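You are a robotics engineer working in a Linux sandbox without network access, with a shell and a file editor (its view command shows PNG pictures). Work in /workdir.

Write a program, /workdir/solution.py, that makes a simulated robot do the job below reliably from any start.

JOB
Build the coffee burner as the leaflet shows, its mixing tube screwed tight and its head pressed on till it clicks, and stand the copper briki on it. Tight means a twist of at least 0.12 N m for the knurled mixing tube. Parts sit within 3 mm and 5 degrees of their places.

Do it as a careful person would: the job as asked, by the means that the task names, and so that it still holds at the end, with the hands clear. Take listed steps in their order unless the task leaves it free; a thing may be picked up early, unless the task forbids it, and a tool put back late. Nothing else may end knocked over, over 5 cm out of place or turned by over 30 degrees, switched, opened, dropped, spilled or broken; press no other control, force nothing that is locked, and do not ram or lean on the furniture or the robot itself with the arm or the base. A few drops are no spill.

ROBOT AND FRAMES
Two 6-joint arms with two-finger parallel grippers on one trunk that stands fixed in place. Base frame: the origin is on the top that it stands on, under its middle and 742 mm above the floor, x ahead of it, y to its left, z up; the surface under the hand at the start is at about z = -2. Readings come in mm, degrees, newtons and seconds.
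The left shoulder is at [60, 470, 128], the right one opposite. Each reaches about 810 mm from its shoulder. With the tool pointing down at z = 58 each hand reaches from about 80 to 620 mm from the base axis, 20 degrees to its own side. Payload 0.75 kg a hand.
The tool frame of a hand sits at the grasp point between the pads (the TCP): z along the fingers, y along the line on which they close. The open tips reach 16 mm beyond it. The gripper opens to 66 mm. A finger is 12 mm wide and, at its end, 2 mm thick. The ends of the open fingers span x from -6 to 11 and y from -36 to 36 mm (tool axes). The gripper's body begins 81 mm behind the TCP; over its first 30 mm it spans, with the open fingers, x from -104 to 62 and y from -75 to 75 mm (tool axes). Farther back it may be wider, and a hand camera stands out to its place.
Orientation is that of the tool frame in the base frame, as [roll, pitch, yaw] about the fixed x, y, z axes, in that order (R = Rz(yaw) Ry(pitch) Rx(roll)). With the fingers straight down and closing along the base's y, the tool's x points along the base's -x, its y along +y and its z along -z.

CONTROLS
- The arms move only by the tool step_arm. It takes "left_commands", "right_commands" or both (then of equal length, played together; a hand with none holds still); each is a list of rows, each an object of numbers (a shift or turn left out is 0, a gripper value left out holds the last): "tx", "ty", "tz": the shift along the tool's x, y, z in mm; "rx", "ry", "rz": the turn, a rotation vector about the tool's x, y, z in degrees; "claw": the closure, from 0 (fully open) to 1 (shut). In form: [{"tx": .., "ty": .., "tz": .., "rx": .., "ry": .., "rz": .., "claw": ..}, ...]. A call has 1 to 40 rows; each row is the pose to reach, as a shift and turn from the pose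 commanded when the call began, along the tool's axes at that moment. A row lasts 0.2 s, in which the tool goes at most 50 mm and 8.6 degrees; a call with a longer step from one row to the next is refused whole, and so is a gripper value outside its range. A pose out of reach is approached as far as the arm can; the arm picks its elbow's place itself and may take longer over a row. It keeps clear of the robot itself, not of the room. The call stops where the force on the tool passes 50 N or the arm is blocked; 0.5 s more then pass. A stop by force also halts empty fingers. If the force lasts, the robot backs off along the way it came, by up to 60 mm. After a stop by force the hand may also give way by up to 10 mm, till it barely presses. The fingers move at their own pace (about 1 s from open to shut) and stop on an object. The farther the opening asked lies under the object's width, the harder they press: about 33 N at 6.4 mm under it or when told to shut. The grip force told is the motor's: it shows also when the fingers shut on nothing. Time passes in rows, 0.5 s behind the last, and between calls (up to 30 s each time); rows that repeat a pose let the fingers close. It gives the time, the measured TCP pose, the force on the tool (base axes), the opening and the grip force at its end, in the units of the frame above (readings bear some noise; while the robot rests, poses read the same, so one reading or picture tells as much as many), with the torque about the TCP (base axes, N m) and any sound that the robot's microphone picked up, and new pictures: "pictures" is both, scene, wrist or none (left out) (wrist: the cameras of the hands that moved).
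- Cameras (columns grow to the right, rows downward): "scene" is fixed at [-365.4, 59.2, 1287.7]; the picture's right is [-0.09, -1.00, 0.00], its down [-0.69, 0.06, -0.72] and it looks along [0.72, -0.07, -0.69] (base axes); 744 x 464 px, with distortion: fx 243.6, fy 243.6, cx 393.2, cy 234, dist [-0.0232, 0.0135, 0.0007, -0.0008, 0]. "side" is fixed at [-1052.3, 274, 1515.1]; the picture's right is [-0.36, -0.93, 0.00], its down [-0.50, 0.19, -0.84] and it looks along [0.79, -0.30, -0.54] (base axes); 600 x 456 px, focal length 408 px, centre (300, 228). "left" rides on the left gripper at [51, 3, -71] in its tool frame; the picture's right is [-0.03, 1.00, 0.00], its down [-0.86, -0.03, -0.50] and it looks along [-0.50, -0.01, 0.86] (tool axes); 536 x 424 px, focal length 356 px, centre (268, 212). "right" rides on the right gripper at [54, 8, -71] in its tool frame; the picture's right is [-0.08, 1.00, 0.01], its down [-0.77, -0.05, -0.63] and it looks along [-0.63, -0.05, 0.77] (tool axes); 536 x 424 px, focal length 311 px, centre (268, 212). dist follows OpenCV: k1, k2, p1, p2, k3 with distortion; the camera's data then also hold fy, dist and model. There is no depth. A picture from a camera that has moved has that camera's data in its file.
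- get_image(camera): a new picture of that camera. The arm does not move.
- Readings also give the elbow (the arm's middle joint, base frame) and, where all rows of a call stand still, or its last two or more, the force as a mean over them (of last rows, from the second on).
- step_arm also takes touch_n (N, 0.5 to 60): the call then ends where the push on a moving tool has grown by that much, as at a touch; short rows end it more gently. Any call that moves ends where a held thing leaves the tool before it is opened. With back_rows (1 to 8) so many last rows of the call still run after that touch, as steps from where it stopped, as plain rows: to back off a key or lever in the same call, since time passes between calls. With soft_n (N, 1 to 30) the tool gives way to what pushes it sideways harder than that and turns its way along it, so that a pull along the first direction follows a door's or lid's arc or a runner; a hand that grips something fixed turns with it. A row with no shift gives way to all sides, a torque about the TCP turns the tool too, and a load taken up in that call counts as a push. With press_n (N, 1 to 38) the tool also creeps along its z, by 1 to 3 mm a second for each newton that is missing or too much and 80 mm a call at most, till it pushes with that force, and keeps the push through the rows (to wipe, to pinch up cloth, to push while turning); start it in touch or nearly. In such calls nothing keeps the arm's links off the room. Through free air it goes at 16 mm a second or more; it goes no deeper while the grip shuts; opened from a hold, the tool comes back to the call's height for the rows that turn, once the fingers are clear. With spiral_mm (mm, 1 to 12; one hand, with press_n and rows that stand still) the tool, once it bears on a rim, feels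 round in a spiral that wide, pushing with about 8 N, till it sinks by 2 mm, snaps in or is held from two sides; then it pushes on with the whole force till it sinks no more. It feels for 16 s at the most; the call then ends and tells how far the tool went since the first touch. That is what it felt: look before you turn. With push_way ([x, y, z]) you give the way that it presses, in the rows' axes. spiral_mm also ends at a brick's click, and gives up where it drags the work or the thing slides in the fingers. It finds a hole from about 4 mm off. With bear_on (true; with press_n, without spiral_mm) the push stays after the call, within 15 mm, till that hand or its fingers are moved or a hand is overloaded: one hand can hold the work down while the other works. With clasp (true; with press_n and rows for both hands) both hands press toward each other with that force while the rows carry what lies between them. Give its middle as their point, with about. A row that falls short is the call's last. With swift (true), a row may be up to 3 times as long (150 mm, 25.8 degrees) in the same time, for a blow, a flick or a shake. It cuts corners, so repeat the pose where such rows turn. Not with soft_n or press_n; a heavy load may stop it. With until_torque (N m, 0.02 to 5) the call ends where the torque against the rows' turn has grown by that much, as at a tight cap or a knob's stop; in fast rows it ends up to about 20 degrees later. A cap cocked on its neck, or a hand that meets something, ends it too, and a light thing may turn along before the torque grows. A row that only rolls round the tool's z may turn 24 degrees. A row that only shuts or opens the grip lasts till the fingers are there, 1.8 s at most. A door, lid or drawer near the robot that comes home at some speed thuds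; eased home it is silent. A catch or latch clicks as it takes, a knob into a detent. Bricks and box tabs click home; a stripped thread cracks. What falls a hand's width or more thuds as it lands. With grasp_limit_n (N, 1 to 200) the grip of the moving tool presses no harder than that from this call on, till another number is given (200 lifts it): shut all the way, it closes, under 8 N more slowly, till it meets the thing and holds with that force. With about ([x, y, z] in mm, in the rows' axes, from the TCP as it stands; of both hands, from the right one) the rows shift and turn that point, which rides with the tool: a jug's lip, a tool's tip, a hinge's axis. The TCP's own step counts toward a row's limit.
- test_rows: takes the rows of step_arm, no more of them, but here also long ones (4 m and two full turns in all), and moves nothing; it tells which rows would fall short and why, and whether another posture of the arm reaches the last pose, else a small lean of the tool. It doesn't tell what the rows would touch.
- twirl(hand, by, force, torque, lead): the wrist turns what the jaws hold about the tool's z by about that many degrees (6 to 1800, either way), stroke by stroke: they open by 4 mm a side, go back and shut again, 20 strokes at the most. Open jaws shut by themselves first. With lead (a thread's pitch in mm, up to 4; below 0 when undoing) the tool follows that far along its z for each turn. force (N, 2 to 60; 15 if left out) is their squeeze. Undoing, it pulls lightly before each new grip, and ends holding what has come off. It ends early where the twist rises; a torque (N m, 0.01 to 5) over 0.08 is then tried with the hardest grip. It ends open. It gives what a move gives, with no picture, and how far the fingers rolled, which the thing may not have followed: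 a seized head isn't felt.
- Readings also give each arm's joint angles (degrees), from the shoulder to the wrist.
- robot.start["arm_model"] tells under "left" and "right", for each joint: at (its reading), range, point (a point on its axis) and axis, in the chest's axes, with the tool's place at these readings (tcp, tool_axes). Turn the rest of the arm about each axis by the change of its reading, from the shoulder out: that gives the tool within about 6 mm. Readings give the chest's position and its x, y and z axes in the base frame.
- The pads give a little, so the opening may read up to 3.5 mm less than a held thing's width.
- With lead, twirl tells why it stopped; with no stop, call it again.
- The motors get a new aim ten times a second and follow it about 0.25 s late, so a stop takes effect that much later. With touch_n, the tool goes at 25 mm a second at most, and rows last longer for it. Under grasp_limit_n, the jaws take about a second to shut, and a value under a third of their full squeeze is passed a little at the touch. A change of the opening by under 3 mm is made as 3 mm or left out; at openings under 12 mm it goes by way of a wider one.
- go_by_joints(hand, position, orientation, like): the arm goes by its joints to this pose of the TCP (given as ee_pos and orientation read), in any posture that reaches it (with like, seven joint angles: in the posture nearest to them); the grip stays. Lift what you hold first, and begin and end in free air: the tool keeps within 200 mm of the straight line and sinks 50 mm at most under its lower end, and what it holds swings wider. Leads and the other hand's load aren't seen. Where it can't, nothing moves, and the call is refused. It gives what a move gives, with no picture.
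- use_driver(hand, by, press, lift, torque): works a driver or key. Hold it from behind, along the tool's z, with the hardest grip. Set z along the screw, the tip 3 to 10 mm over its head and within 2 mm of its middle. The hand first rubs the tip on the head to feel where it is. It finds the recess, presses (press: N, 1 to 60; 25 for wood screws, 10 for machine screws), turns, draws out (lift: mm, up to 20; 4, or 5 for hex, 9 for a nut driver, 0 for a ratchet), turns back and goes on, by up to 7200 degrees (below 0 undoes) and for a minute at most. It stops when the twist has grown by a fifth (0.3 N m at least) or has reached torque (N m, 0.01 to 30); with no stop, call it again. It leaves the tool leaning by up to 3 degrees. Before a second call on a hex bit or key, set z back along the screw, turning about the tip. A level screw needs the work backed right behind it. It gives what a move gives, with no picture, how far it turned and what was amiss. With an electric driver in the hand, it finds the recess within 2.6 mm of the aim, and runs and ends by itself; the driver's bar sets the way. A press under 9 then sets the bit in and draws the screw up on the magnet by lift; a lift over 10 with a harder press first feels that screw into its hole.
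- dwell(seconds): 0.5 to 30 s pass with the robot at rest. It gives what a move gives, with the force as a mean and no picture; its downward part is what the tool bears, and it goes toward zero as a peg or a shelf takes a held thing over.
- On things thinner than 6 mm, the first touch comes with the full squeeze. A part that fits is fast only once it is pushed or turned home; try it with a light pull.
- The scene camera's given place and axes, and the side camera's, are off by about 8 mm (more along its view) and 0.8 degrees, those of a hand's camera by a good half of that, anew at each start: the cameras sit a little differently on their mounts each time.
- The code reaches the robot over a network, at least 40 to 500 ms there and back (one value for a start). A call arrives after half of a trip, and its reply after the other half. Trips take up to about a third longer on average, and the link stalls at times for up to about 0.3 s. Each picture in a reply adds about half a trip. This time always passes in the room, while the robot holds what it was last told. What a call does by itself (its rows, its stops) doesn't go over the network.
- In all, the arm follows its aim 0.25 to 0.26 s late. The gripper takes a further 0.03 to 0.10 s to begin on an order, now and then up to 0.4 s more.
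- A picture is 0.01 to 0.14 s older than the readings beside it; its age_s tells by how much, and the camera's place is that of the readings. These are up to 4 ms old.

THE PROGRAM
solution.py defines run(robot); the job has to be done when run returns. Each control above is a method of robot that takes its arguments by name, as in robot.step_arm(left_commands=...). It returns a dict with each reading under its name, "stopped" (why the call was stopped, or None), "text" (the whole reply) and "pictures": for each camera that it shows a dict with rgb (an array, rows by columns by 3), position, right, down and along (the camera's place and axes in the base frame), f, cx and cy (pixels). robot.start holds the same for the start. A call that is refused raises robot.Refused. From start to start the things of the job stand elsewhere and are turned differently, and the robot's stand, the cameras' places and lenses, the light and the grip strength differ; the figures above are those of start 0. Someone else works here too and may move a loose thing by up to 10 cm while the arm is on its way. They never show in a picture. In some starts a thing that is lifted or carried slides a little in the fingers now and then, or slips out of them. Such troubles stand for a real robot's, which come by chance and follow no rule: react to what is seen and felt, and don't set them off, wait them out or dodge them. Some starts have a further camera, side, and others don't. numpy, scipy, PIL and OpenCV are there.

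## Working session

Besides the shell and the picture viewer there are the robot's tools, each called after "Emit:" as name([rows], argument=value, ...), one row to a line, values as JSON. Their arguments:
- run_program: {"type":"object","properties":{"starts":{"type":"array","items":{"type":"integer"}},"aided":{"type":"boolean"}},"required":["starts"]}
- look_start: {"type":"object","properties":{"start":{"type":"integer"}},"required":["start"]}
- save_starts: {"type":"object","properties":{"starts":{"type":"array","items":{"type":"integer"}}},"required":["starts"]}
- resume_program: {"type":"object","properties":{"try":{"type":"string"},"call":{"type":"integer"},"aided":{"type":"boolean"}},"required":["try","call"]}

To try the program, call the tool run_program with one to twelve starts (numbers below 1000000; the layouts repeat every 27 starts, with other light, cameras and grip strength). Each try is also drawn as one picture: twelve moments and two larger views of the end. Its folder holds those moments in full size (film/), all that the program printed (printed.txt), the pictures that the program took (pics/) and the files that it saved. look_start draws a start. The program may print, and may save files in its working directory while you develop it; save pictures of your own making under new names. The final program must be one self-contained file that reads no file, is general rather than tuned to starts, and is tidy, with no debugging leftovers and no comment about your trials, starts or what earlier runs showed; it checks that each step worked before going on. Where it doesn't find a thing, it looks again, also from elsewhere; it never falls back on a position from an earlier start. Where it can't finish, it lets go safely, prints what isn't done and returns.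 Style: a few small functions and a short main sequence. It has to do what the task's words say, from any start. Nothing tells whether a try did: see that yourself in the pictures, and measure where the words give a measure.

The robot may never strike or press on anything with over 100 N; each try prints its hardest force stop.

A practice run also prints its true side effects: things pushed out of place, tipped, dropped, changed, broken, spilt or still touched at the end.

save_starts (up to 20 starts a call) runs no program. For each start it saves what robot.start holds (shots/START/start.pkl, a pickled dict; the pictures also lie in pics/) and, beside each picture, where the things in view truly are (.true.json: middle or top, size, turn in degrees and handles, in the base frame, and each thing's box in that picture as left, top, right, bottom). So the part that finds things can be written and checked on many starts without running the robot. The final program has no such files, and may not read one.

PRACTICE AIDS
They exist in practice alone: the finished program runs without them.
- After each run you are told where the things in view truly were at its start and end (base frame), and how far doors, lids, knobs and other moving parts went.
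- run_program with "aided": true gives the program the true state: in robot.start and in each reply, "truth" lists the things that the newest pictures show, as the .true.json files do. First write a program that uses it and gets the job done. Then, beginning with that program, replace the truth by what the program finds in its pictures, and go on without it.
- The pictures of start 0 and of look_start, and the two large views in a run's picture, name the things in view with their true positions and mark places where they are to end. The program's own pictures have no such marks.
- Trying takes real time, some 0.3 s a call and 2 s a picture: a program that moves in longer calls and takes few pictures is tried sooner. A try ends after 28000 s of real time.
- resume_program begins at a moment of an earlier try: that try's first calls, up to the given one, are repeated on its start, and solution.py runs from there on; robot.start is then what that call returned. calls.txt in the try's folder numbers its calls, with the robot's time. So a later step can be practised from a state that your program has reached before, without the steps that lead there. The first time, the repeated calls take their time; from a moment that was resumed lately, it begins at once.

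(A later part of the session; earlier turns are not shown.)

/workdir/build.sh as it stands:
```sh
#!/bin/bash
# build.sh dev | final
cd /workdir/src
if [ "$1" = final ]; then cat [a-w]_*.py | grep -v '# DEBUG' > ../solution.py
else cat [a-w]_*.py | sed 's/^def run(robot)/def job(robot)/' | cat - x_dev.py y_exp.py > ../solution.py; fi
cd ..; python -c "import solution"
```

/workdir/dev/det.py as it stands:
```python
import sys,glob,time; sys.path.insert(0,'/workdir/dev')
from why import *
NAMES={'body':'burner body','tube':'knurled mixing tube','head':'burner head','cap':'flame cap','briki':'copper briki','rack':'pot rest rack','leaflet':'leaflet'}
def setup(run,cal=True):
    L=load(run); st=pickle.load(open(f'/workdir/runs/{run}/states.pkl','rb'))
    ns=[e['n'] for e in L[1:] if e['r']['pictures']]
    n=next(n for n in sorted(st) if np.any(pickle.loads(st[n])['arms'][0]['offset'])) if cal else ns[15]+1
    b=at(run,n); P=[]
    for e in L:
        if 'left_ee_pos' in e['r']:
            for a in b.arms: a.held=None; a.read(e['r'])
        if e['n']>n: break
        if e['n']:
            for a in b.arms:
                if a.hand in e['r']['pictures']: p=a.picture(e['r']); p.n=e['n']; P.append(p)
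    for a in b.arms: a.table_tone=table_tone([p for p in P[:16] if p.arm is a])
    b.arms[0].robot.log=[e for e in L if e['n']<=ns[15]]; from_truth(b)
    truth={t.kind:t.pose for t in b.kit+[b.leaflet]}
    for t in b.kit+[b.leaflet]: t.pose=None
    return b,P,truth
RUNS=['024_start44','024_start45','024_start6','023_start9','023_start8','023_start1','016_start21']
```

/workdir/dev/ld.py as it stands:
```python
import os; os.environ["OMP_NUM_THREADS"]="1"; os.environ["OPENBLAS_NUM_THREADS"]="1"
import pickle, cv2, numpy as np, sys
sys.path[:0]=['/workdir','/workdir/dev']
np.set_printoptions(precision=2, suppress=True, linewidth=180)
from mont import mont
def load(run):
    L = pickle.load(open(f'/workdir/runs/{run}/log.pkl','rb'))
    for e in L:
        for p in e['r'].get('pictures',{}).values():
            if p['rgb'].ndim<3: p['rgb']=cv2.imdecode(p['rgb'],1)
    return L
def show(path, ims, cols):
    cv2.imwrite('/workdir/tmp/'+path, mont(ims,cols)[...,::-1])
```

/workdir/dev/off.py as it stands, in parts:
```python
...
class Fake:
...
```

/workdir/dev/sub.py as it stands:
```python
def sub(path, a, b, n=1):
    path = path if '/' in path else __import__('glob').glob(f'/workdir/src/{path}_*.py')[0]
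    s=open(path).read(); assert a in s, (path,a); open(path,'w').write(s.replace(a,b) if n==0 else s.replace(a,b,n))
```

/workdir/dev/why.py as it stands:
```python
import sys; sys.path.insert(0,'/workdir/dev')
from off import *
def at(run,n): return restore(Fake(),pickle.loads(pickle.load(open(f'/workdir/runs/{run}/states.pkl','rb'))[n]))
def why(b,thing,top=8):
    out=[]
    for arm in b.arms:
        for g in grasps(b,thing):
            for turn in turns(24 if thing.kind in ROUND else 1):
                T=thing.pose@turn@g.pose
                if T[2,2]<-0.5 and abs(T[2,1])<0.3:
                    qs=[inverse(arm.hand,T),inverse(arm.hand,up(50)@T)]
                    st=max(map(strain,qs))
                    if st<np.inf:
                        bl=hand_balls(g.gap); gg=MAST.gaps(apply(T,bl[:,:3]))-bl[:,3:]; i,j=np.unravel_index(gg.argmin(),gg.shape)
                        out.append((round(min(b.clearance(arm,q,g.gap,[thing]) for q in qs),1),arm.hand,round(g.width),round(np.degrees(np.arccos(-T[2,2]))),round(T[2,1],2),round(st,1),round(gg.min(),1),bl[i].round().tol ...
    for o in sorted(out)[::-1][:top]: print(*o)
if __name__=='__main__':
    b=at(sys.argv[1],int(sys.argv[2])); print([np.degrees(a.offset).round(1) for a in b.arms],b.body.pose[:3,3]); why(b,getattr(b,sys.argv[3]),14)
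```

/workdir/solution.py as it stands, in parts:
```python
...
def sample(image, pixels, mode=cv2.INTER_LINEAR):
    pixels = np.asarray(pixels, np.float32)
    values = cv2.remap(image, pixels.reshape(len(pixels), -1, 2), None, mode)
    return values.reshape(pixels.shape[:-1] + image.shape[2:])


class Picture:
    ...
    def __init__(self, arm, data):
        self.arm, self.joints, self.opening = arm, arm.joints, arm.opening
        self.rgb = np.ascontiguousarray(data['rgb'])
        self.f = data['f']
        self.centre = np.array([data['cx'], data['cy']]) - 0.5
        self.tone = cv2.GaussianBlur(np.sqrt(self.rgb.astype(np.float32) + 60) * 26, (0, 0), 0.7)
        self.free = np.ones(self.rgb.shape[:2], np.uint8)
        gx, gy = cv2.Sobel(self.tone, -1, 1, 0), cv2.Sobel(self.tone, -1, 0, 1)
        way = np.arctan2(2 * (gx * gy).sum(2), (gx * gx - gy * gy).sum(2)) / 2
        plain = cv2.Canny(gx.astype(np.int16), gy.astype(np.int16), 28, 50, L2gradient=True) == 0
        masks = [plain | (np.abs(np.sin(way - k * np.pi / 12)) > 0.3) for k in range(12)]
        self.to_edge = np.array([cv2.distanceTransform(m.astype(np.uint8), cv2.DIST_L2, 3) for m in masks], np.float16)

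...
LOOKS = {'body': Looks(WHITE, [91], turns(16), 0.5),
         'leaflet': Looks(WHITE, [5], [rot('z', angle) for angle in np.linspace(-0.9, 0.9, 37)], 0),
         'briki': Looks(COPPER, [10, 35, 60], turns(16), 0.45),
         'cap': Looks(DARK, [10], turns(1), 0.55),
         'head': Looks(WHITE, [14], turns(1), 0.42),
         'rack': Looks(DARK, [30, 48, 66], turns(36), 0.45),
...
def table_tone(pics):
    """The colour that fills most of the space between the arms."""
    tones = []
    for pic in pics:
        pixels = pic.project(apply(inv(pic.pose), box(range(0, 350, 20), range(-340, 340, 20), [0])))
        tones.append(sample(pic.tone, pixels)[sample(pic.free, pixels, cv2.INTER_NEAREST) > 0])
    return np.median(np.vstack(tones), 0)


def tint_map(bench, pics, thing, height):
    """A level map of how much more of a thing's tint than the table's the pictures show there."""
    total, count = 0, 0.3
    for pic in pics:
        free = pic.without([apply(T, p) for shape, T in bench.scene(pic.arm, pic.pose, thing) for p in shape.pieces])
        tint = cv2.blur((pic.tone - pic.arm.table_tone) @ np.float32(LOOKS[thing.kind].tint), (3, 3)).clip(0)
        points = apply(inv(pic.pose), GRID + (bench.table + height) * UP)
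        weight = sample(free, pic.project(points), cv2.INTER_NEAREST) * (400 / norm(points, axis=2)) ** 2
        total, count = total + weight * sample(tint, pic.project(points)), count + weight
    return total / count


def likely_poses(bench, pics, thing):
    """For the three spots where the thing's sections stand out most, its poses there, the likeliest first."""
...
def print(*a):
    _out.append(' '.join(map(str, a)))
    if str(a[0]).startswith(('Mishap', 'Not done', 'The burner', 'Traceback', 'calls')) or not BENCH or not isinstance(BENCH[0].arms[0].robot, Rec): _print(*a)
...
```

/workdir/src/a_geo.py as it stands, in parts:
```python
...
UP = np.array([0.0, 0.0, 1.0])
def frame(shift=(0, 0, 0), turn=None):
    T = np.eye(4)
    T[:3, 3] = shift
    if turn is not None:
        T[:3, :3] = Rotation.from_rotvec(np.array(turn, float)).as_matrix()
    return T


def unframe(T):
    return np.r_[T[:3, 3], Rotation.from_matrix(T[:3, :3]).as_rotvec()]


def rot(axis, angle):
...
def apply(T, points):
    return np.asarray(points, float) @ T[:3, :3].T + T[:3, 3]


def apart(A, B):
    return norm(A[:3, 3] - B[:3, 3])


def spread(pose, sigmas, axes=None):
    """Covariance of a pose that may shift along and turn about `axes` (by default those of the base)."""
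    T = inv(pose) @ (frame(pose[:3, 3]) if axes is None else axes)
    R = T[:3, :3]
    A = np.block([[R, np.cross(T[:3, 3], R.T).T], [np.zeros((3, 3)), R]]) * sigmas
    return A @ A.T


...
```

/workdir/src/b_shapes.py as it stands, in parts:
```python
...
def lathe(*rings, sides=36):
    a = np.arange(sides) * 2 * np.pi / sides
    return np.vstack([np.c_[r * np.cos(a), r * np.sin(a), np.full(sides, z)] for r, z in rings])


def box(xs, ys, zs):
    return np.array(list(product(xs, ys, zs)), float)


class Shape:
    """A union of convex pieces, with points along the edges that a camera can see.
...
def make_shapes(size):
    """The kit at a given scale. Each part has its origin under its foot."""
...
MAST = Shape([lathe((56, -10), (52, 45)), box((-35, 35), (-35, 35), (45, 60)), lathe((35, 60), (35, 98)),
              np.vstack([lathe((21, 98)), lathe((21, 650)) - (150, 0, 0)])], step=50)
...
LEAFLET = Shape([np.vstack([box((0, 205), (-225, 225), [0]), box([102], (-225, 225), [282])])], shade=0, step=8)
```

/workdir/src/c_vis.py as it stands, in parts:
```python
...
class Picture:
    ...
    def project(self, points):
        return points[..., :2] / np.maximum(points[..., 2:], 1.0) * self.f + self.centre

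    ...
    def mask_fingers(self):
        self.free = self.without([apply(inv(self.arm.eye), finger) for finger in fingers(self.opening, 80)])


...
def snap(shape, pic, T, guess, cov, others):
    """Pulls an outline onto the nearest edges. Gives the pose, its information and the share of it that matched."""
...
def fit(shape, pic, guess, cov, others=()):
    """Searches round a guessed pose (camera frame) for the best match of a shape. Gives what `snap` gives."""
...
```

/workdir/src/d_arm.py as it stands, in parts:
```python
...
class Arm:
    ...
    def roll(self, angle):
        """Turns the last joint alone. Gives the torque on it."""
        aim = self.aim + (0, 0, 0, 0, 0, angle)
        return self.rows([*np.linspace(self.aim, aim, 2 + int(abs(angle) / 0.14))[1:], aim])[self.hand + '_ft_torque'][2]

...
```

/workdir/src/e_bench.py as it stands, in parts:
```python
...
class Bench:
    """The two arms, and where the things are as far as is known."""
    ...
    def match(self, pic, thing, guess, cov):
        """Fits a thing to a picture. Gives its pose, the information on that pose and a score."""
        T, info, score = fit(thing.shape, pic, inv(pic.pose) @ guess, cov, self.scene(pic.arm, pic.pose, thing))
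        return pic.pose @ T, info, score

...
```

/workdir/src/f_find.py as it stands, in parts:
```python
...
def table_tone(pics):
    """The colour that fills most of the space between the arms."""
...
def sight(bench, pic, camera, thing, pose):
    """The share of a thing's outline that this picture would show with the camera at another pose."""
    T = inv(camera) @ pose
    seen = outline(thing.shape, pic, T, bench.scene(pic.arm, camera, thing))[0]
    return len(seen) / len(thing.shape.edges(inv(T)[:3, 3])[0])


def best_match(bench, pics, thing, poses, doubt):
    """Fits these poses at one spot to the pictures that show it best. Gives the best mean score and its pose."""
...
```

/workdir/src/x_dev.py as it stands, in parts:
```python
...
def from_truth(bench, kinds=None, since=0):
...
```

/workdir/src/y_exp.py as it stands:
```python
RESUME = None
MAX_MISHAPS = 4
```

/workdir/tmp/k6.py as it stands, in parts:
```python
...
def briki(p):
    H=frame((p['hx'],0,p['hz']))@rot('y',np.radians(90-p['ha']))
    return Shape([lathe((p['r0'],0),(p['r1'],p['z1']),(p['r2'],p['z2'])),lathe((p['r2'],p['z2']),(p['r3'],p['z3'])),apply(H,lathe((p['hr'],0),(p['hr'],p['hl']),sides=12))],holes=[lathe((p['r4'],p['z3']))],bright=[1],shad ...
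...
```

View /workdir/tmp/a.png

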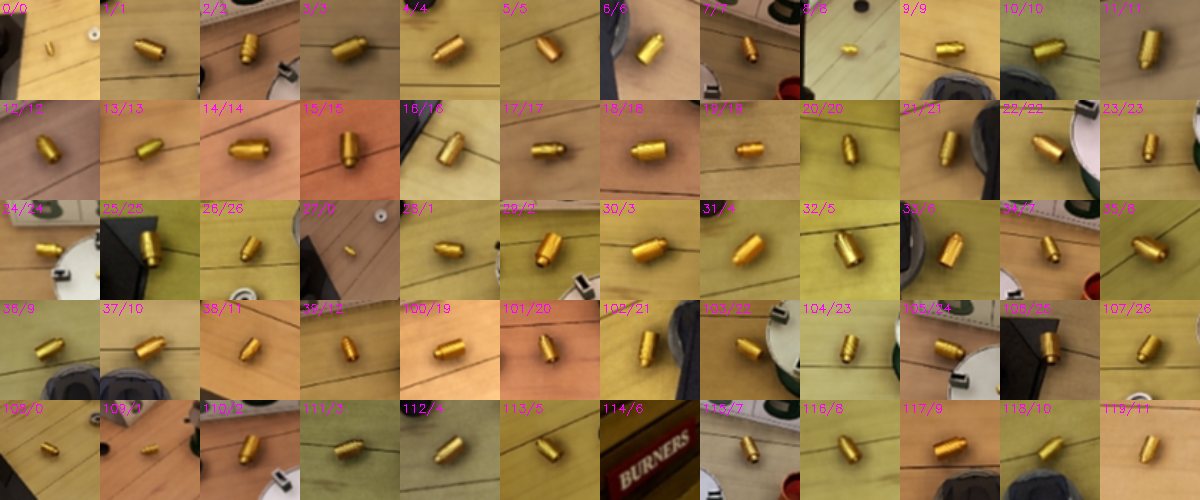

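```bash
cd /workdir && cat > dev/scn.py <<'E'
import sys,glob,json; sys.path.insert(0,'/workdir/dev')
from det import *
class SP(Picture):
    pose=None
def scene(s):
    st=pickle.load(open(f'/workdir/shots/{s}/start.pkl','rb')); c=st['pictures']['scene']
    R=Fake(); R.start=st; b=Bench(R); a=b.arms[0]
    K=np.array([[c['f'],0,c['cx']],[0,c.get('fy',c['f']),c['cy']],[0,0,1.]])
    rgb=cv2.undistort(np.ascontiguousarray(c['rgb']),K,np.array(c['dist'],float)) if c.get('dist') is not None and len(c['dist'])==5 else c['rgb']
    p=SP(a,dict(c,rgb=rgb)); T=frame(c['position']); T[:3,:3]=np.array([c['right'],c['down'],c['along']]).T; p.pose=T; p.n=0
    tr=json.load(open(glob.glob(f'/workdir/shots/{s}/pics/*scene*.true.json')[0]))['things']
    body=[t for t in tr if t['name']=='burner body'][0]
    b.size=body['size'][0]/125.4; b.table=body['foot_top_z'][0]; b.shapes=make_shapes(b.size)
    for t in b.kit: t.shape=b.shapes[t.kind]
    R.log=[dict(r=dict(truth=tr))]; from_truth(b); a.table_tone=table_tone([p])
    return b,p,tr
STARTS=[s for s in list(range(40))+list(range(100,120)) if s not in (0,8,27,108,109,114)]
E
cat > tmp/t.py <<'E'
import sys; sys.path.insert(0,'/workdir/dev')
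from scn import *
ims=[]
for s in STARTS:
    b,p,tr=scene(s); row=[]
    rgb=cv2.GaussianBlur(p.rgb.astype(np.float32),(0,0),.7)
    sat=(rgb[...,0]-rgb[...,2])/(rgb[...,0]+25)
    for t in (b.tube,b.briki):
        c=tuple(p.project(apply(inv(p.pose)@t.pose,(0,0,25))))
        row.append(np.hstack([cv2.getRectSubPix(p.rgb,(66,66),c)[...,::-1],cv2.applyColorMap((cv2.getRectSubPix(sat,(66,66),c).clip(0,1)*255).astype(np.uint8),cv2.COLORMAP_TURBO)]))
    ims.append(np.vstack(row))
cv2.imwrite('/workdir/tmp/a.png',np.vstack([np.hstack(ims[i:i+9]) for i in range(0,54,9)]))
E
python tmp/t.py
```

```text
(no output)
```

View /workdir/tmp/a.png

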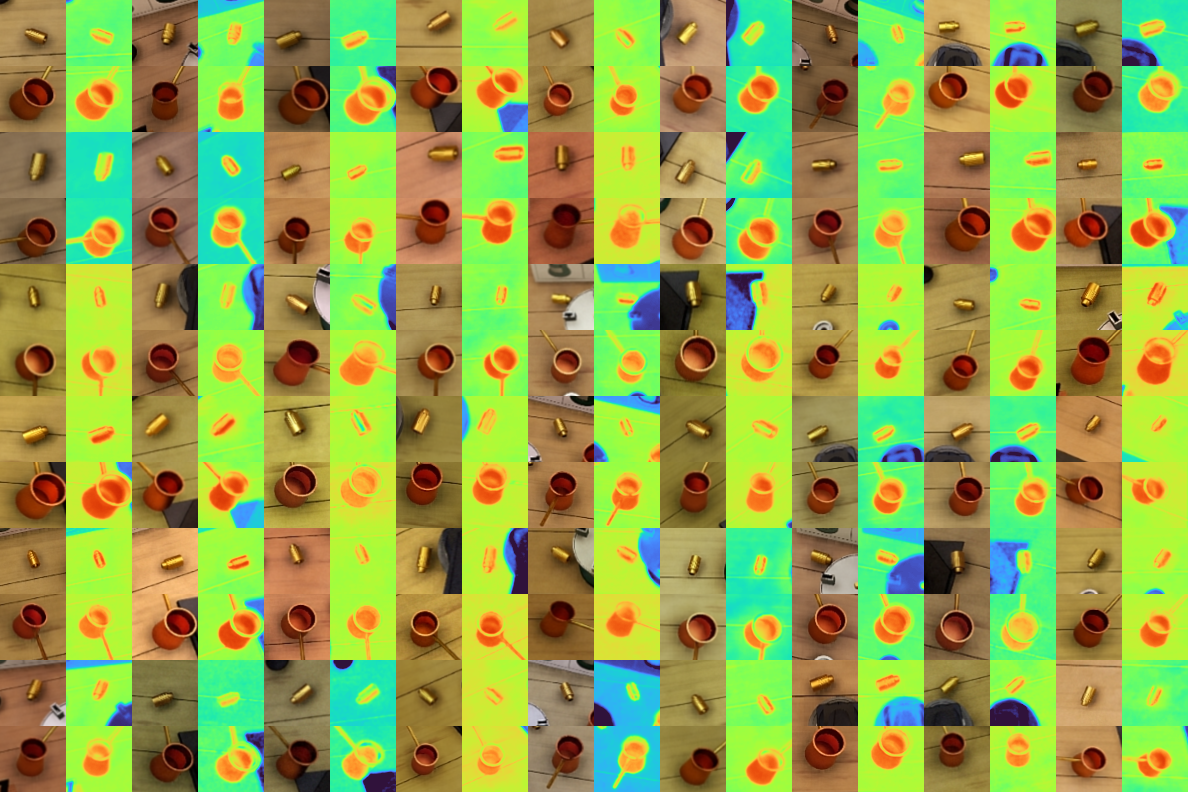

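```bash
cd /workdir && python - <<'E'
import sys; sys.path.insert(0,'dev')
from sub import sub
sub('c',"""        self.free = np.ones(""","""        self.colour = cv2.blur(np.log(self.rgb.astype(np.float32) + 25) * 100, (3, 3))
        self.free = np.ones(""")
sub('f',"tones.append(sample(pic.tone, pixels)","tones.append(sample(pic.colour, pixels)")
sub('f',"tint = cv2.blur((pic.tone - pic.arm.table_tone) @ np.float32(LOOKS[thing.kind].tint), (3, 3)).clip(0)","tint = ((pic.colour - pic.arm.table_tone) @ np.float32(LOOKS[thing.kind].tint)).clip(0)")
sub('dev/det.py',"'016_start21']","'016_start21','027_start200','027_start201']")
E
./build.sh; cat > tmp/t.py <<'E'
import sys; sys.path.insert(0,'/workdir/dev')
from scn import *
import solution as S
W={'tube':[(1,0,-1),(.8,0,-1),(.6,0,-1),(.5,.3,-1),(1,-.2,-1)],'briki':[(1,-1,0),(1,-.5,-.5),(1,-.7,-.5)],'head':[(-1,0,2),(-1,0,1.5),(0,0,1)],'body':[(-1,0,2),(-1,0,1.5),(0,0,1)],'cap':[(-1,0,0),(-1,0,.3)]}
res={}
def test(b,P,tr,tag):
    for k,ws in W.items():
        t=getattr(b,k); order=['body','leaflet','briki','cap','head','rack','tube']
        for u in b.kit+[b.leaflet]: u.pose=tr[id(u)] if order.index(u.kind.replace('rest','rack'))<order.index(k) else None
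        for w in ws:
            LOOKS[k]=LOOKS[k]._replace(tint=w); sc=[]; S.print=lambda *a:sc.append(a[1]); c=lambda T:apply(T,(0,0,18))[:2]
            d=np.array([norm(c(p[0])-c(tr[id(t)])) for p in likely_poses(b,P,t)]); sc=np.array(sc); r=30 if k!='body' else 50
            res.setdefault((k,w),[]).append((sc[d<r].max(initial=0),sc[d>2*r].max(initial=1),tag))
if sys.argv[1]=='0':
    for s in STARTS:
        b,p,tr=scene(s)
        if b.leaflet.pose is not None: test(b,[p],{id(t):t.pose for t in b.kit+[b.leaflet]},s)
else:
    for run in RUNS:
        b,P,tr=setup(run); from_truth(b); test(b,P[:16],{id(t):t.pose for t in b.kit+[b.leaflet]},int(run.split('start')[1]))
for k,v in res.items():
    v=np.array(v); r=v[:,0]/v[:,1]; o=np.argsort(r)[:4]; print(sys.argv[1],k,'true min/med',v[:,0].min(),np.median(v[:,0]),'false max',v[:,1].max(),'worst',r[o].round(1),v[o,2].astype(int))
E
sed -i 's/^for k,v in res.items():/from builtins import print\nfor k,v in res.items():/' tmp/t.py
export OMP_NUM_THREADS=1; (timeout 550 python tmp/t.py 0 >tmp/o0 2>&1 & timeout 550 python tmp/t.py 1 > tmp/o1 2>&1; wait); cat tmp/o0 tmp/o1
```

```text
0 ('tube', (1, 0, -1)) true min/med 8.7 20.7 false max 22.3 worst [1.2 1.2 1.3 1.6] [  9  28  16 106]
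0 ('tube', (0.8, 0, -1)) true min/med 11.1 20.4 false max 24.4 worst [1.1 1.1 1.3 1.7] [ 9 28 16 37]
0 ('tube', (0.6, 0, -1)) true min/med 12.1 21.1 false max 26.4 worst [1.1 1.1 1.1 1.3] [28 16  9  6]
0 ('tube', (0.5, 0.3, -1)) true min/med 9.7 20.1 false max 19.6 worst [1.3 1.3 1.4 2. ] [ 9 28 16 37]
0 ('tube', (1, -0.2, -1)) true min/med 11.6 21.0 false max 27.6 worst [1.  1.  1.2 1.4] [ 28   9  16 106]
0 ('briki', (1, -1, 0)) true min/med 12.3 26.1 false max 15.2 worst [1.2 1.6 1.7 1.8] [ 18   4  15 104]
0 ('briki', (1, -0.5, -0.5)) true min/med 14.0 23.9 false max 12.1 worst [1.9 2.  2.1 2.2] [  4 104  31  25]
0 ('briki', (1, -0.7, -0.5)) true min/med 18.6 29.9 false max 16.2 worst [1.7 1.9 1.9 2.2] [  4  25 104  20]
0 ('head', (-1, 0, 2)) true min/med 0.0 37.8 false max 33.2 worst [0.  1.1 1.1 1.2] [  7 106 115  34]
0 ('head', (-1, 0, 1.5)) true min/med 0.0 29.2 false max 23.5 worst [0.  0.9 1.  1.2] [  7 115 106  34]
0 ('head', (0, 0, 1)) true min/med 0.0 19.5 false max 19.2 worst [0.  0.  0.  1.1] [  7 106 115  34]
0 ('body', (-1, 0, 2)) true min/med 28.5 46.4 false max 33.4 worst [ 1.2  1.4  1.6 28.5] [26 18  4 16]
0 ('body', (-1, 0, 1.5)) true min/med 22.2 34.6 false max 23.5 worst [1.3 1.6 1.6 1.9] [26 18  4 38]
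0 ('body', (0, 0, 1)) true min/med 12.2 26.1 false max 19.5 worst [0.9 1.1 1.4 1.6] [26 18  4 37]
0 ('cap', (-1, 0, 0)) true min/med 36.6 58.0 false max 39.6 worst [1.1 1.4 1.5 1.5] [  6  34 115   9]
0 ('cap', (-1, 0, 0.3)) true min/med 29.0 46.8 false max 30.2 worst [1.2 1.5 1.5 1.6] [  6  34  13 115]
1 ('tube', (1, 0, -1)) true min/med 30.6 42.1 false max 44.9 worst [1.5 1.5 1.7 1.8] [  1   8 200 201]
1 ('tube', (0.8, 0, -1)) true min/med 32.2 45.1 false max 44.8 worst [1.4 1.4 1.5 1.7] [200   8   1 201]
1 ('tube', (0.6, 0, -1)) true min/med 33.7 47.6 false max 44.9 worst [1.2 1.4 1.5 1.6] [200   8   1 201]
1 ('tube', (0.5, 0.3, -1)) true min/med 27.8 41.9 false max 36.3 worst [1.7 2.1 2.3 2.3] [  8 201   1 200]
1 ('tube', (1, -0.2, -1)) true min/med 33.6 47.6 false max 50.4 worst [1.1 1.3 1.3 1.5] [200   1   8 201]
1 ('briki', (1, -1, 0)) true min/med 35.4 41.8 false max 26.8 worst [1.6 1.8 1.9 2.3] [ 45   9 200   8]
1 ('briki', (1, -0.5, -0.5)) true min/med 37.2 43.6 false max 23.3 worst [2.1 2.2 2.2 3.1] [  8 200  45   1]
1 ('briki', (1, -0.7, -0.5)) true min/med 46.1 53.0 false max 31.1 worst [1.9 1.9 2.  2.1] [200  45   8   9]
1 ('head', (-1, 0, 2)) true min/med 53.4 70.0 false max 40.9 worst [1.3 1.9 2.8 3. ] [  1 201  44 200]
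1 ('head', (-1, 0, 1.5)) true min/med 41.0 51.4 false max 32.1 worst [1.4 1.8 2.  2. ] [  1 201  44 200]
1 ('head', (0, 0, 1)) true min/med 26.4 35.7 false max 20.9 worst [1.3 1.5 3.7 5.3] [  1 201   8  45]
1 ('body', (-1, 0, 2)) true min/med 57.9 73.8 false max 1.0 worst [57.9 58.2 68.9 73.2] [ 8 45  1 44]
1 ('body', (-1, 0, 1.5)) true min/med 42.1 56.3 false max 1.0 worst [42.1 44.  50.8 51.7] [ 8 45  1 44]
1 ('body', (0, 0, 1)) true min/med 28.6 39.7 false max 1.0 worst [28.6 32.2 34.9 36.8] [45  8  9  1]
1 ('cap', (-1, 0, 0)) true min/med 70.3 106.4 false max 56.1 worst [1.7 1.9 1.9 2.2] [  6  44 200  45]
1 ('cap', (-1, 0, 0.3)) true min/med 54.3 87.2 false max 45.7 worst [1.8 1.9 1.9 2.2] [  6 200  44  45]
```

```bash
cd /workdir && cat dev/shapefit.py dev/sh.py dev/off.py; python - <<'E'
import pickle,glob,collections
for r in sorted(glob.glob('/workdir/runs/02[3-7]*')):
    F=pickle.load(open(r+'/fits.pkl','rb')); d=collections.defaultdict(list)
    for f in F:
        if f['kind'] in('tube','briki') and f['n']>93 and f['n'] not in d[f['kind']]: d[f['kind']].append(f['n'])
    print(r[-13:],dict(d))
E
```

```text
from ld import *; from vis import *
def resid(S,pic,T,o):
    uv,n,flow,st=outline(S,pic,T)
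    d=o['uv'][:,None]-uv[None]
    r=(d*n[None]).sum(2); dist=np.linalg.norm(d,axis=2)
    c=(o['normal']*np.where(o['step']==0,1,o['step'])[:,None])@(n*np.where(st==0,1,st)[:,None]).T
    c=np.where(o['step'][:,None]==0,np.abs(c),c)
    k=(np.abs(r)+0.15*dist+100*(c<0.9)).argmin(1); i=np.arange(len(k))
    sg=np.sign((o['normal']*n[k]).sum(1))
    return r[i,k]*sg, np.einsum('ni,nij->nj',n[k],flow[k])*sg[:,None]
def shapefit(make,P,views,cov,free=None,iters=4,minscore=.35,blurs=(2.5,1.5,1.2)):
    free=free or list(P)
    for it in range(iters):
        S=make(P); Sd=[make({**P,k:P[k]+.05}) for k in free]
        H=np.eye(len(free))*1.0; g=np.zeros(len(free)); sc=[]
        for v in views:
            o={}; pic=v['pic']
            T,info,s,n=fit(S,pic,v['T0'],cov); v.update(T=T,info=info,score=s,n=n); sc.append(s)
            if s<minscore: continue
            T=refine(S,pic,T,v['T0'],inv(cov),blurs=blurs[-1:],out=o)[0]
            r,J=resid(S,pic,T,o)
            D=np.array([(r-resid(x,pic,T,o)[0])/.05 for x in Sd]).T
            w=o['w']*(np.abs(D).max(1)<12)*(np.abs(r)<4)
            A=np.c_[J,D]; M=(A.T*w)@A; M[:6,:6]+=inv(cov); b=A.T@(w*r); b[:6]-=inv(cov)@unframe(inv(v['T0'])@T)
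            K=M[6:,:6]@inv(M[:6,:6]); H+=M[6:,6:]-K@M[:6,6:]; g+=b[6:]-K@b[:6]
        d=np.linalg.solve(H,g)
        for k,x in zip(free,d): P[k]=round(float(P[k]+x),2)
        print(round(np.mean(sc),3),P,flush=True)
    print('sd',dict(zip(free,np.sqrt(np.diag(inv(H))).round(2).tolist())))
    return P
def fingerfree(pic):
    dark=(cv2.blur(pic.rgb,(3,3)).max(2)<38).astype(np.uint8)
    n,l=cv2.connectedComponents(cv2.morphologyEx(dark,cv2.MORPH_OPEN,np.ones((7,7))))
    m=np.isin(l,[x for x in np.unique(np.r_[l[-1,:],l[200:,0],l[200:,-1]]) if x]).astype(np.uint8)
    pic.free=1-cv2.dilate(m,np.ones((13,13)))
"""sh.py run [n ...]: shows the fits of a run (default all), cropped with -c"""
import sys; sys.path.insert(0,'/workdir/dev')
from ld import *
import solution as S
def draw(rgb,items,f,scale=2,crop=False,free=None):
    im=cv2.resize((255*(rgb/255.)**.7).astype(np.uint8),None,fx=scale,fy=scale,interpolation=cv2.INTER_CUBIC); U=[]
    class P: pass
    p=P(); p.f=f; p.centre=np.array([267.5,211.5]); p.project=lambda x:S.Picture.project(p,x); p.free=np.ones(rgb.shape[:2],np.uint8) if free is None else free
    for shape,T,oth in items:
        uv=S.outline(shape,p,T,oth)[0]; U.append(uv)
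        for u in (uv+.5)*scale-.5: cv2.circle(im,tuple((u*16).round().astype(int)),int(9*scale),(255,0,255),-1,cv2.LINE_AA,4)
    if crop and U and len(U[0]):
        a=np.maximum((U[0].min(0)-30)*scale,0).astype(int); b=((U[0].max(0)+30)*scale).astype(int); im=im[a[1]:b[1],a[0]:b[0]]
    return im
if __name__=='__main__':
    a=sys.argv[1:]; crop='-c' in a; raw='-r' in a; a=[x for x in a if x[0]!='-']
    import glob; run=os.path.basename(glob.glob(f'/workdir/runs/{a[0]}')[0] if '_' in a[0] else glob.glob(f'/workdir/runs/{a[0]}_*')[0])
    L=load(run); F=pickle.load(open(f'/workdir/runs/{run}/fits.pkl','rb')); want=[]
    for x in a[1:]: want+=list(range(int(x.split(':')[0]),int(x.split(':')[-1])+1))
    E=[e for e in L[1:] if e['r']['pictures'] and (not want or e['n'] in want)]
    cols=2 if len(E)<=4 else 3 if len(E)<=9 else 4 if len(E)<=16 else 5; ims=[]; SH={}
    for e in E:
        p=list(e['r']['pictures'].values())[0]; it=[]; txt=''
        for f in F:
            if f['n']==e['n'] and not raw:
                if f['size'] not in SH: SH[f['size']]=dict(S.make_shapes(f['size']),mast=S.MAST,leaflet=S.LEAFLET)
                sh=SH[f['size']]; b=S.inv(f['cam']); it.append((sh[f['kind']],b@f['pose'],[(sh[k],b@T) for k,T in f['others']])); txt+=' %s %.2f'%(f['kind'],f['score'])
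        im=draw(p['rgb'],it,p['f'],crop=crop); k=1400/cols/max(im.shape[:2]); im=cv2.resize(im,None,fx=k,fy=k,interpolation=cv2.INTER_AREA)
        cv2.putText(im,'#%d'%e['n']+txt,(3,14),0,.5,(0,255,0),1); ims.append(im)
    show('a.png',ims,min(cols,len(ims)))
import sys; sys.path.insert(0,'/workdir/dev')
from ld import *
from solution import *
import solution as S
from builtins import print
class Fake:
    Refused=RuntimeError
    def __init__(s): s.start=pickle.load(open('/workdir/shots/0/start.pkl','rb')); s.fits=[]; s.n=0
def ck(run,n): return restore(Fake(),pickle.load(open(f'/workdir/runs/{run}/ck_{n}.pkl','rb'))[1])
def pics_of(run,bench,lo=0,hi=1e9):
    L=load(run); out=[]
    for i,e in enumerate(L):
        if 'left_ee_pos' in e['r']:
            for a in bench.arms: a.held=None; a.read(e['r'])
        for a in bench.arms:
            n=e.get('n',i)
            if i and a.hand in e['r']['pictures'] and lo<=n<=hi:
                p=a.picture(e['r']); p.n=n; p.tag=e.get('tag'); p.truth=e['r'].get('truth'); out.append(p)
    return out
def fresh(run):
    f=Fake(); f.start=load(run)[0]['r']; return Bench(f)
ns/023_start1 {'tube': [95, 104, 113], 'briki': [514, 522, 536, 545, 552, 560]}
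ns/023_start6 {'tube': [100, 108, 118]}
ns/023_start8 {'tube': [99, 110, 119], 'briki': [596, 606, 624]}
ns/023_start9 {}
s/024_start44 {'tube': [96, 137, 177, 180, 189, 197, 208, 234]}
s/024_start45 {'tube': [97, 109, 120]}
ns/024_start6 {'tube': [100, 112, 123], 'briki': [542]}
ns/024_start9 {}
/027_start200 {'tube': [104, 116, 110, 146, 160, 158, 156, 154, 180, 188, 192, 196, 200, 205, 209, 213, 217, 224, 228, 233, 238, 242, 246, 250, 254]}
/027_start201 {'tube': [99, 112, 121, 130, 170, 210, 220, 224, 228, 232, 236, 240, 244, 250, 254, 258, 262, 266, 270, 274, 278, 284, 288, 292, 296, 300, 304, 308, 312]}
```

```bash
cd /workdir && python dev/ms.py 023_1:95,104,113 023_6:100,118 024_45:97,120 024_44:180,197,208 027_200:188,192 023_1:514,536 023_8:596,624 -c
```

```text
(no output)
```

View /workdir/tmp/a.png

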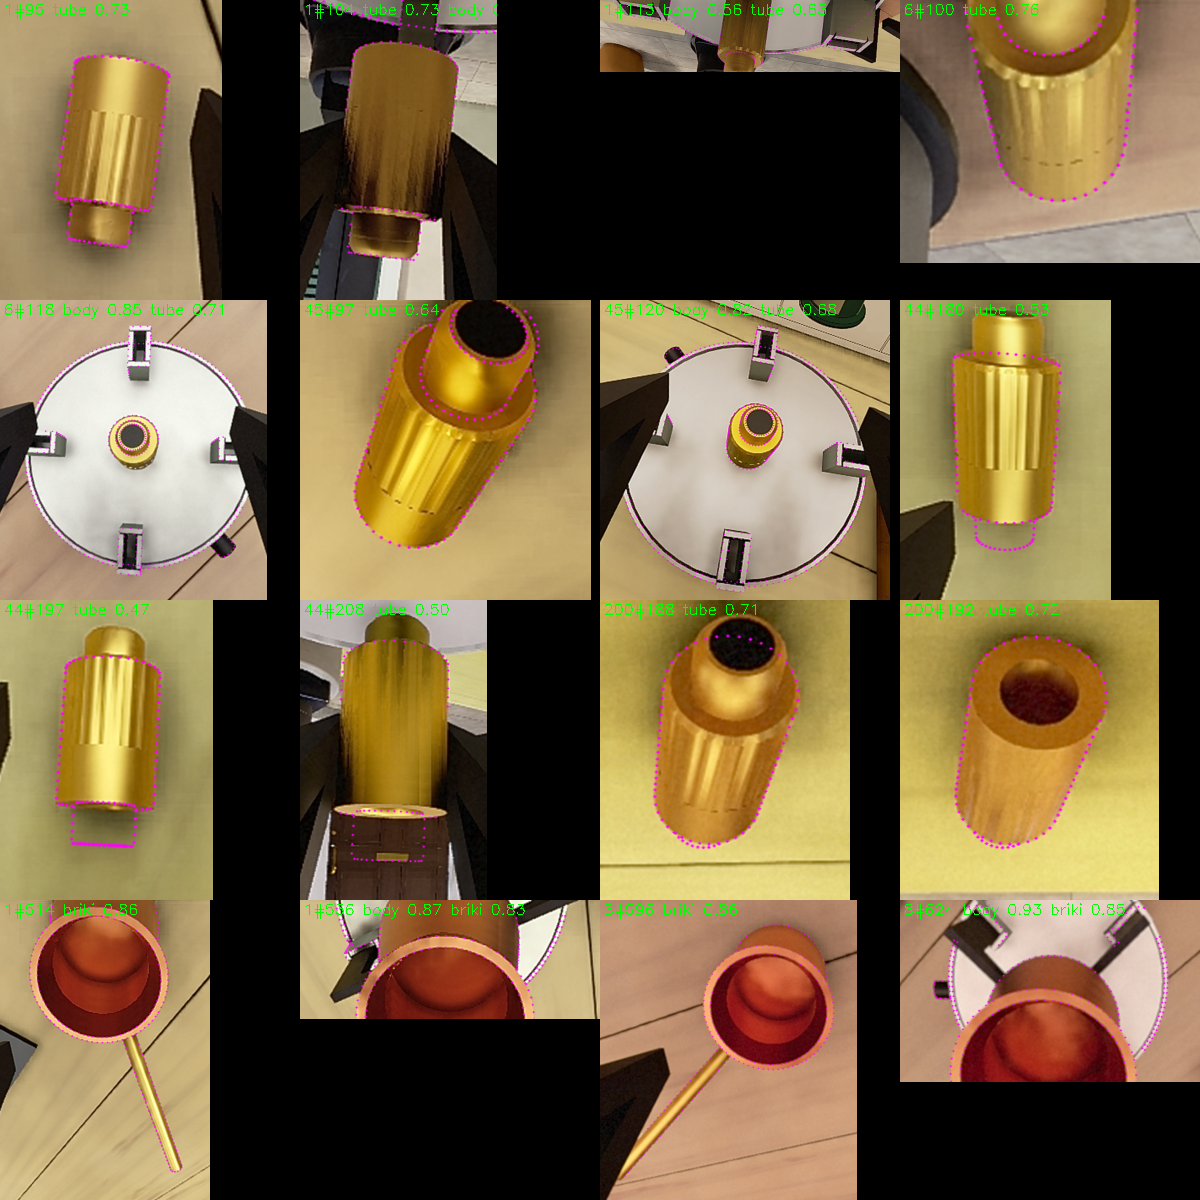

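```bash
cd /workdir && python - <<'E'
import sys; sys.path.insert(0,'dev')
from sub import sub
sub('b',"""        lines = [(size * a, size * b, UP, UP, -1, 1, -1) for rim in rims for a, b in zip(rim, np.roll(rim, -1, 0))]
""","""        lines = []
        for rim in rims:
            normal = UP * np.sign(np.cross(rim[1] - rim[0], rim[2] - rim[1]))
            lines += [(size * a, size * b, normal, normal, -1, 1, -1) for a, b in zip(rim, np.roll(rim, -1, 0))]
""")
sub('f',"(-1, 0, 2), (-1, 0, 0), (0.6, 0.6, -1), (1, -1, 0)","(-1, 0, 2), (-1, 0, 0.3), (0.5, 0.4, -1), (1, -0.5, -0.5)")
E
./build.sh; cat > dev/refit.py <<'E'
import sys; sys.path.insert(0,'/workdir/dev')
from det import *
class SP(Picture): pose=None
class A: joints=None
def views(run,kind,ns=None,lo=0.5):
    L={e['n']:e for e in pickle.load(open(f'/workdir/runs/{run}/log.pkl','rb'))}; out=[]
    for f in {f['n']:f for f in pickle.load(open(f'/workdir/runs/{run}/fits.pkl','rb')) if f['kind']==kind}.values():
        if (ns and f['n'] not in ns) or f['score']<lo or f['n']<90: continue
        d=list(L[f['n']]['r']['pictures'].values())[0]; a=A(); a.opening=f['opening']; a.eye=f['eye']
        p=SP(a,dict(d,rgb=cv2.imdecode(d['rgb'],1))); p.mask_fingers(); p.pose=f['cam']; p.fit=f; p.to_edge=p.colour=None
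        sh=dict(SH.setdefault(f['size'],None) or SH.__setitem__(f['size'],make_shapes(f['size'])) or SH[f['size']],mast=MAST,leaflet=LEAFLET)
        p.others=[(sh[k],inv(p.pose)@T) for k,T in f['others'] if apart(T,f['pose'])<170 and k!='mast']; out.append(p)
    return out
SH={}
def score(make,P,V):
    S={}; out=[]
    for p in V:
        f=p.fit; s=S.get(f['size']) or S.setdefault(f['size'],Shape(**make(**P),size=f['size'])); b=inv(p.pose)
        out.append(snap(s,p,b@f['pose'],b@f['guess'],f['cov'],p.others))
    return out
def refit(make,P,V):
    f=lambda P:np.mean([r[2] for r in score(make,P,V)])
    print(len(V),round(f(P),3))
    for h in (.5,.4,.3):
        for k in P:
            a,b,c=[f({**P,k:P[k]+d}) for d in (-h,0,h)]
            P[k]=round(float(P[k]+h*np.clip((c-a)/2/max(2*b-a-c,2e-3),-1.5,1.5)),2)
        print(round(f(P),3),P,flush=True)
    return P
E
cat > tmp/t.py <<'E'
import sys; sys.path.insert(0,'/workdir/dev')
from refit import *
if sys.argv[1]=='0':
    V=sum([views(r,'tube') for r in ('023_start1','023_start6','023_start8','024_start45','024_start6')],[])+views('027_start201','tube',(99,112,121,130,170,210,224))+views('027_start200','tube',(192,))
    refit(lambda r,h,n,h2,n2,top,bore,foot:dict(pieces=[lathe((r,0),(r,h)),lathe((n,h),(n,h2),(n2,top))],rims=[lathe((bore,top)),lathe((foot,0))[::-1]],shade=0),dict(r=11,h=31.1,n=6.9,h2=38,n2=5.6,top=40,bore=5.4,foot=6.3),V)
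    V=sum([views(r,'rest',lo=.45)[::2] for r in ('023_start1','023_start8','024_start45','024_start6')],[])
    refit(lambda w,t,top,a,b,L:dict(pieces=[box((-w,w),(-t,t),(0,top)),np.vstack([box([-w],(-t,t),(a,top)),box([-L],(-t,t),(b,top))])],step=1.5),dict(w=7,t=2,top=68.6,a=58.3,b=63.4,L=36),V)
else:
    V=sum([views(r,'briki') for r in ('023_start1','023_start8','024_start6')],[])
    for p in V: print(p.fit['n'],(p.fit['pose']-p.fit['guess'])[:3,3],np.degrees(unframe(p.fit['pose']@inv(p.fit['guess']))[3:]),round(p.fit['score'],2))
    for run in RUNS:
        b,P,tr=setup(run); from_truth(b); b.briki.pose=best_match(b,P,b.briki,[b.briki.pose],5)[1]
        for p in sorted([p for p in P if sight(b,p,p.pose,b.briki,b.briki.pose)>.75],key=lambda p:apart(p.pose,b.briki.pose))[:4]:
            cov=spread(b.briki.pose,(3,3,.5,.002,.002,.05)); b.match(p,b.briki,b.briki.pose,cov); p.fit=b.arms[0].robot.fits[-1]; p.others=[]; p.to_edge=p.colour=None
            if p.fit['score']>.7: V.append(p)
    refit(lambda r0,r1,n,hn,R,top,ri,hx,hz,ang,hr,hl:dict(pieces=[lathe((n,hn),(R,top)),lathe((r0,0),(r1,1.8),(n,hn)),apply(frame((hx,0,hz))@rot('y',ang/100),lathe((hr,0),(hr,hl),sides=12))],rims=[lathe((ri,top))],bright=1,shade=0,step=2.5),dict(r0=27.4,r1=28.6,n=22.5,hn=48.8,R=27,top=62.5,ri=24.2,hx=24.2,hz=49.8,ang=117.4,hr=3.5,hl=90),V)
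E
export OMP_NUM_THREADS=1; (timeout 550 python tmp/t.py 0 >tmp/o0 2>&1 & timeout 550 python tmp/t.py 1 > tmp/o1 2>&1; wait); cat tmp/o0 tmp/o1
```

```text
23 0.686
0.722 {'r': 10.98, 'h': 31.3, 'n': 7.35, 'h2': 38.75, 'n2': 5.76, 'top': 39.98, 'bore': 5.23, 'foot': 6.36}
0.772 {'r': 11.11, 'h': 31.9, 'n': 7.23, 'h2': 38.72, 'n2': 5.69, 'top': 40.19, 'bore': 5.15, 'foot': 6.49}
0.788 {'r': 11.08, 'h': 31.95, 'n': 7.16, 'h2': 38.93, 'n2': 5.72, 'top': 40.27, 'bore': 5.09, 'foot': 6.51}
24 0.838
0.853 {'w': 6.91, 't': 1.99, 'top': 69.1, 'a': 58.33, 'b': 63.59, 'L': 35.86}
0.855 {'w': 6.92, 't': 1.96, 'top': 69.22, 'a': 58.28, 'b': 63.53, 'L': 35.9}
0.86 {'w': 6.94, 't': 1.93, 'top': 69.37, 'a': 58.27, 'b': 63.49, 'L': 35.7}
514 [-6.08  1.02  1.14] [ 0.09 -0.06  0.14] 0.86
522 [-0.45 -0.48  0.31] [-0.49  0.57 -0.4 ] 0.75
536 [-1.72 -1.95  1.9 ] [-2.07  0.03 -1.  ] 0.83
545 [ 0.67  1.27 -0.06] [ 0.33 -0.22  0.19] 0.85
552 [ 0.19 -0.43  0.88] [-1.32 -0.33 -0.97] 0.75
560 [ 1.45 -0.53  1.94] [-1.43 -0.23  0.08] 0.82
596 [-0.04 -0.57  0.12] [0.29 0.64 0.08] 0.86
606 [-0.22  0.51  0.24] [ 0.23 -0.12 -0.11] 0.74
624 [-0.57  1.15  0.5 ] [-0.13  0.02  0.08] 0.85
542 [-0.93  2.14  0.23] [ 0.19 -0.01 -0.09] 0.82
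41 0.837
0.837 {'r0': 27.13, 'r1': 28.69, 'n': 22.77, 'hn': 48.66, 'R': 27.05, 'top': 62.36, 'ri': 24.16, 'hx': 24.38, 'hz': 49.91, 'ang': 117.5, 'hr': 3.49, 'hl': 90.04}
0.841 {'r0': 27.15, 'r1': 28.69, 'n': 22.71, 'hn': 48.55, 'R': 27.03, 'top': 62.42, 'ri': 24.16, 'hx': 24.34, 'hz': 49.95, 'ang': 117.56, 'hr': 3.55, 'hl': 90.08}
0.843 {'r0': 27.14, 'r1': 28.7, 'n': 22.75, 'hn': 48.46, 'R': 27.0, 'top': 62.49, 'ri': 24.17, 'hx': 24.31, 'hz': 49.95, 'ang': 117.57, 'hr': 3.6, 'hl': 90.13}
```

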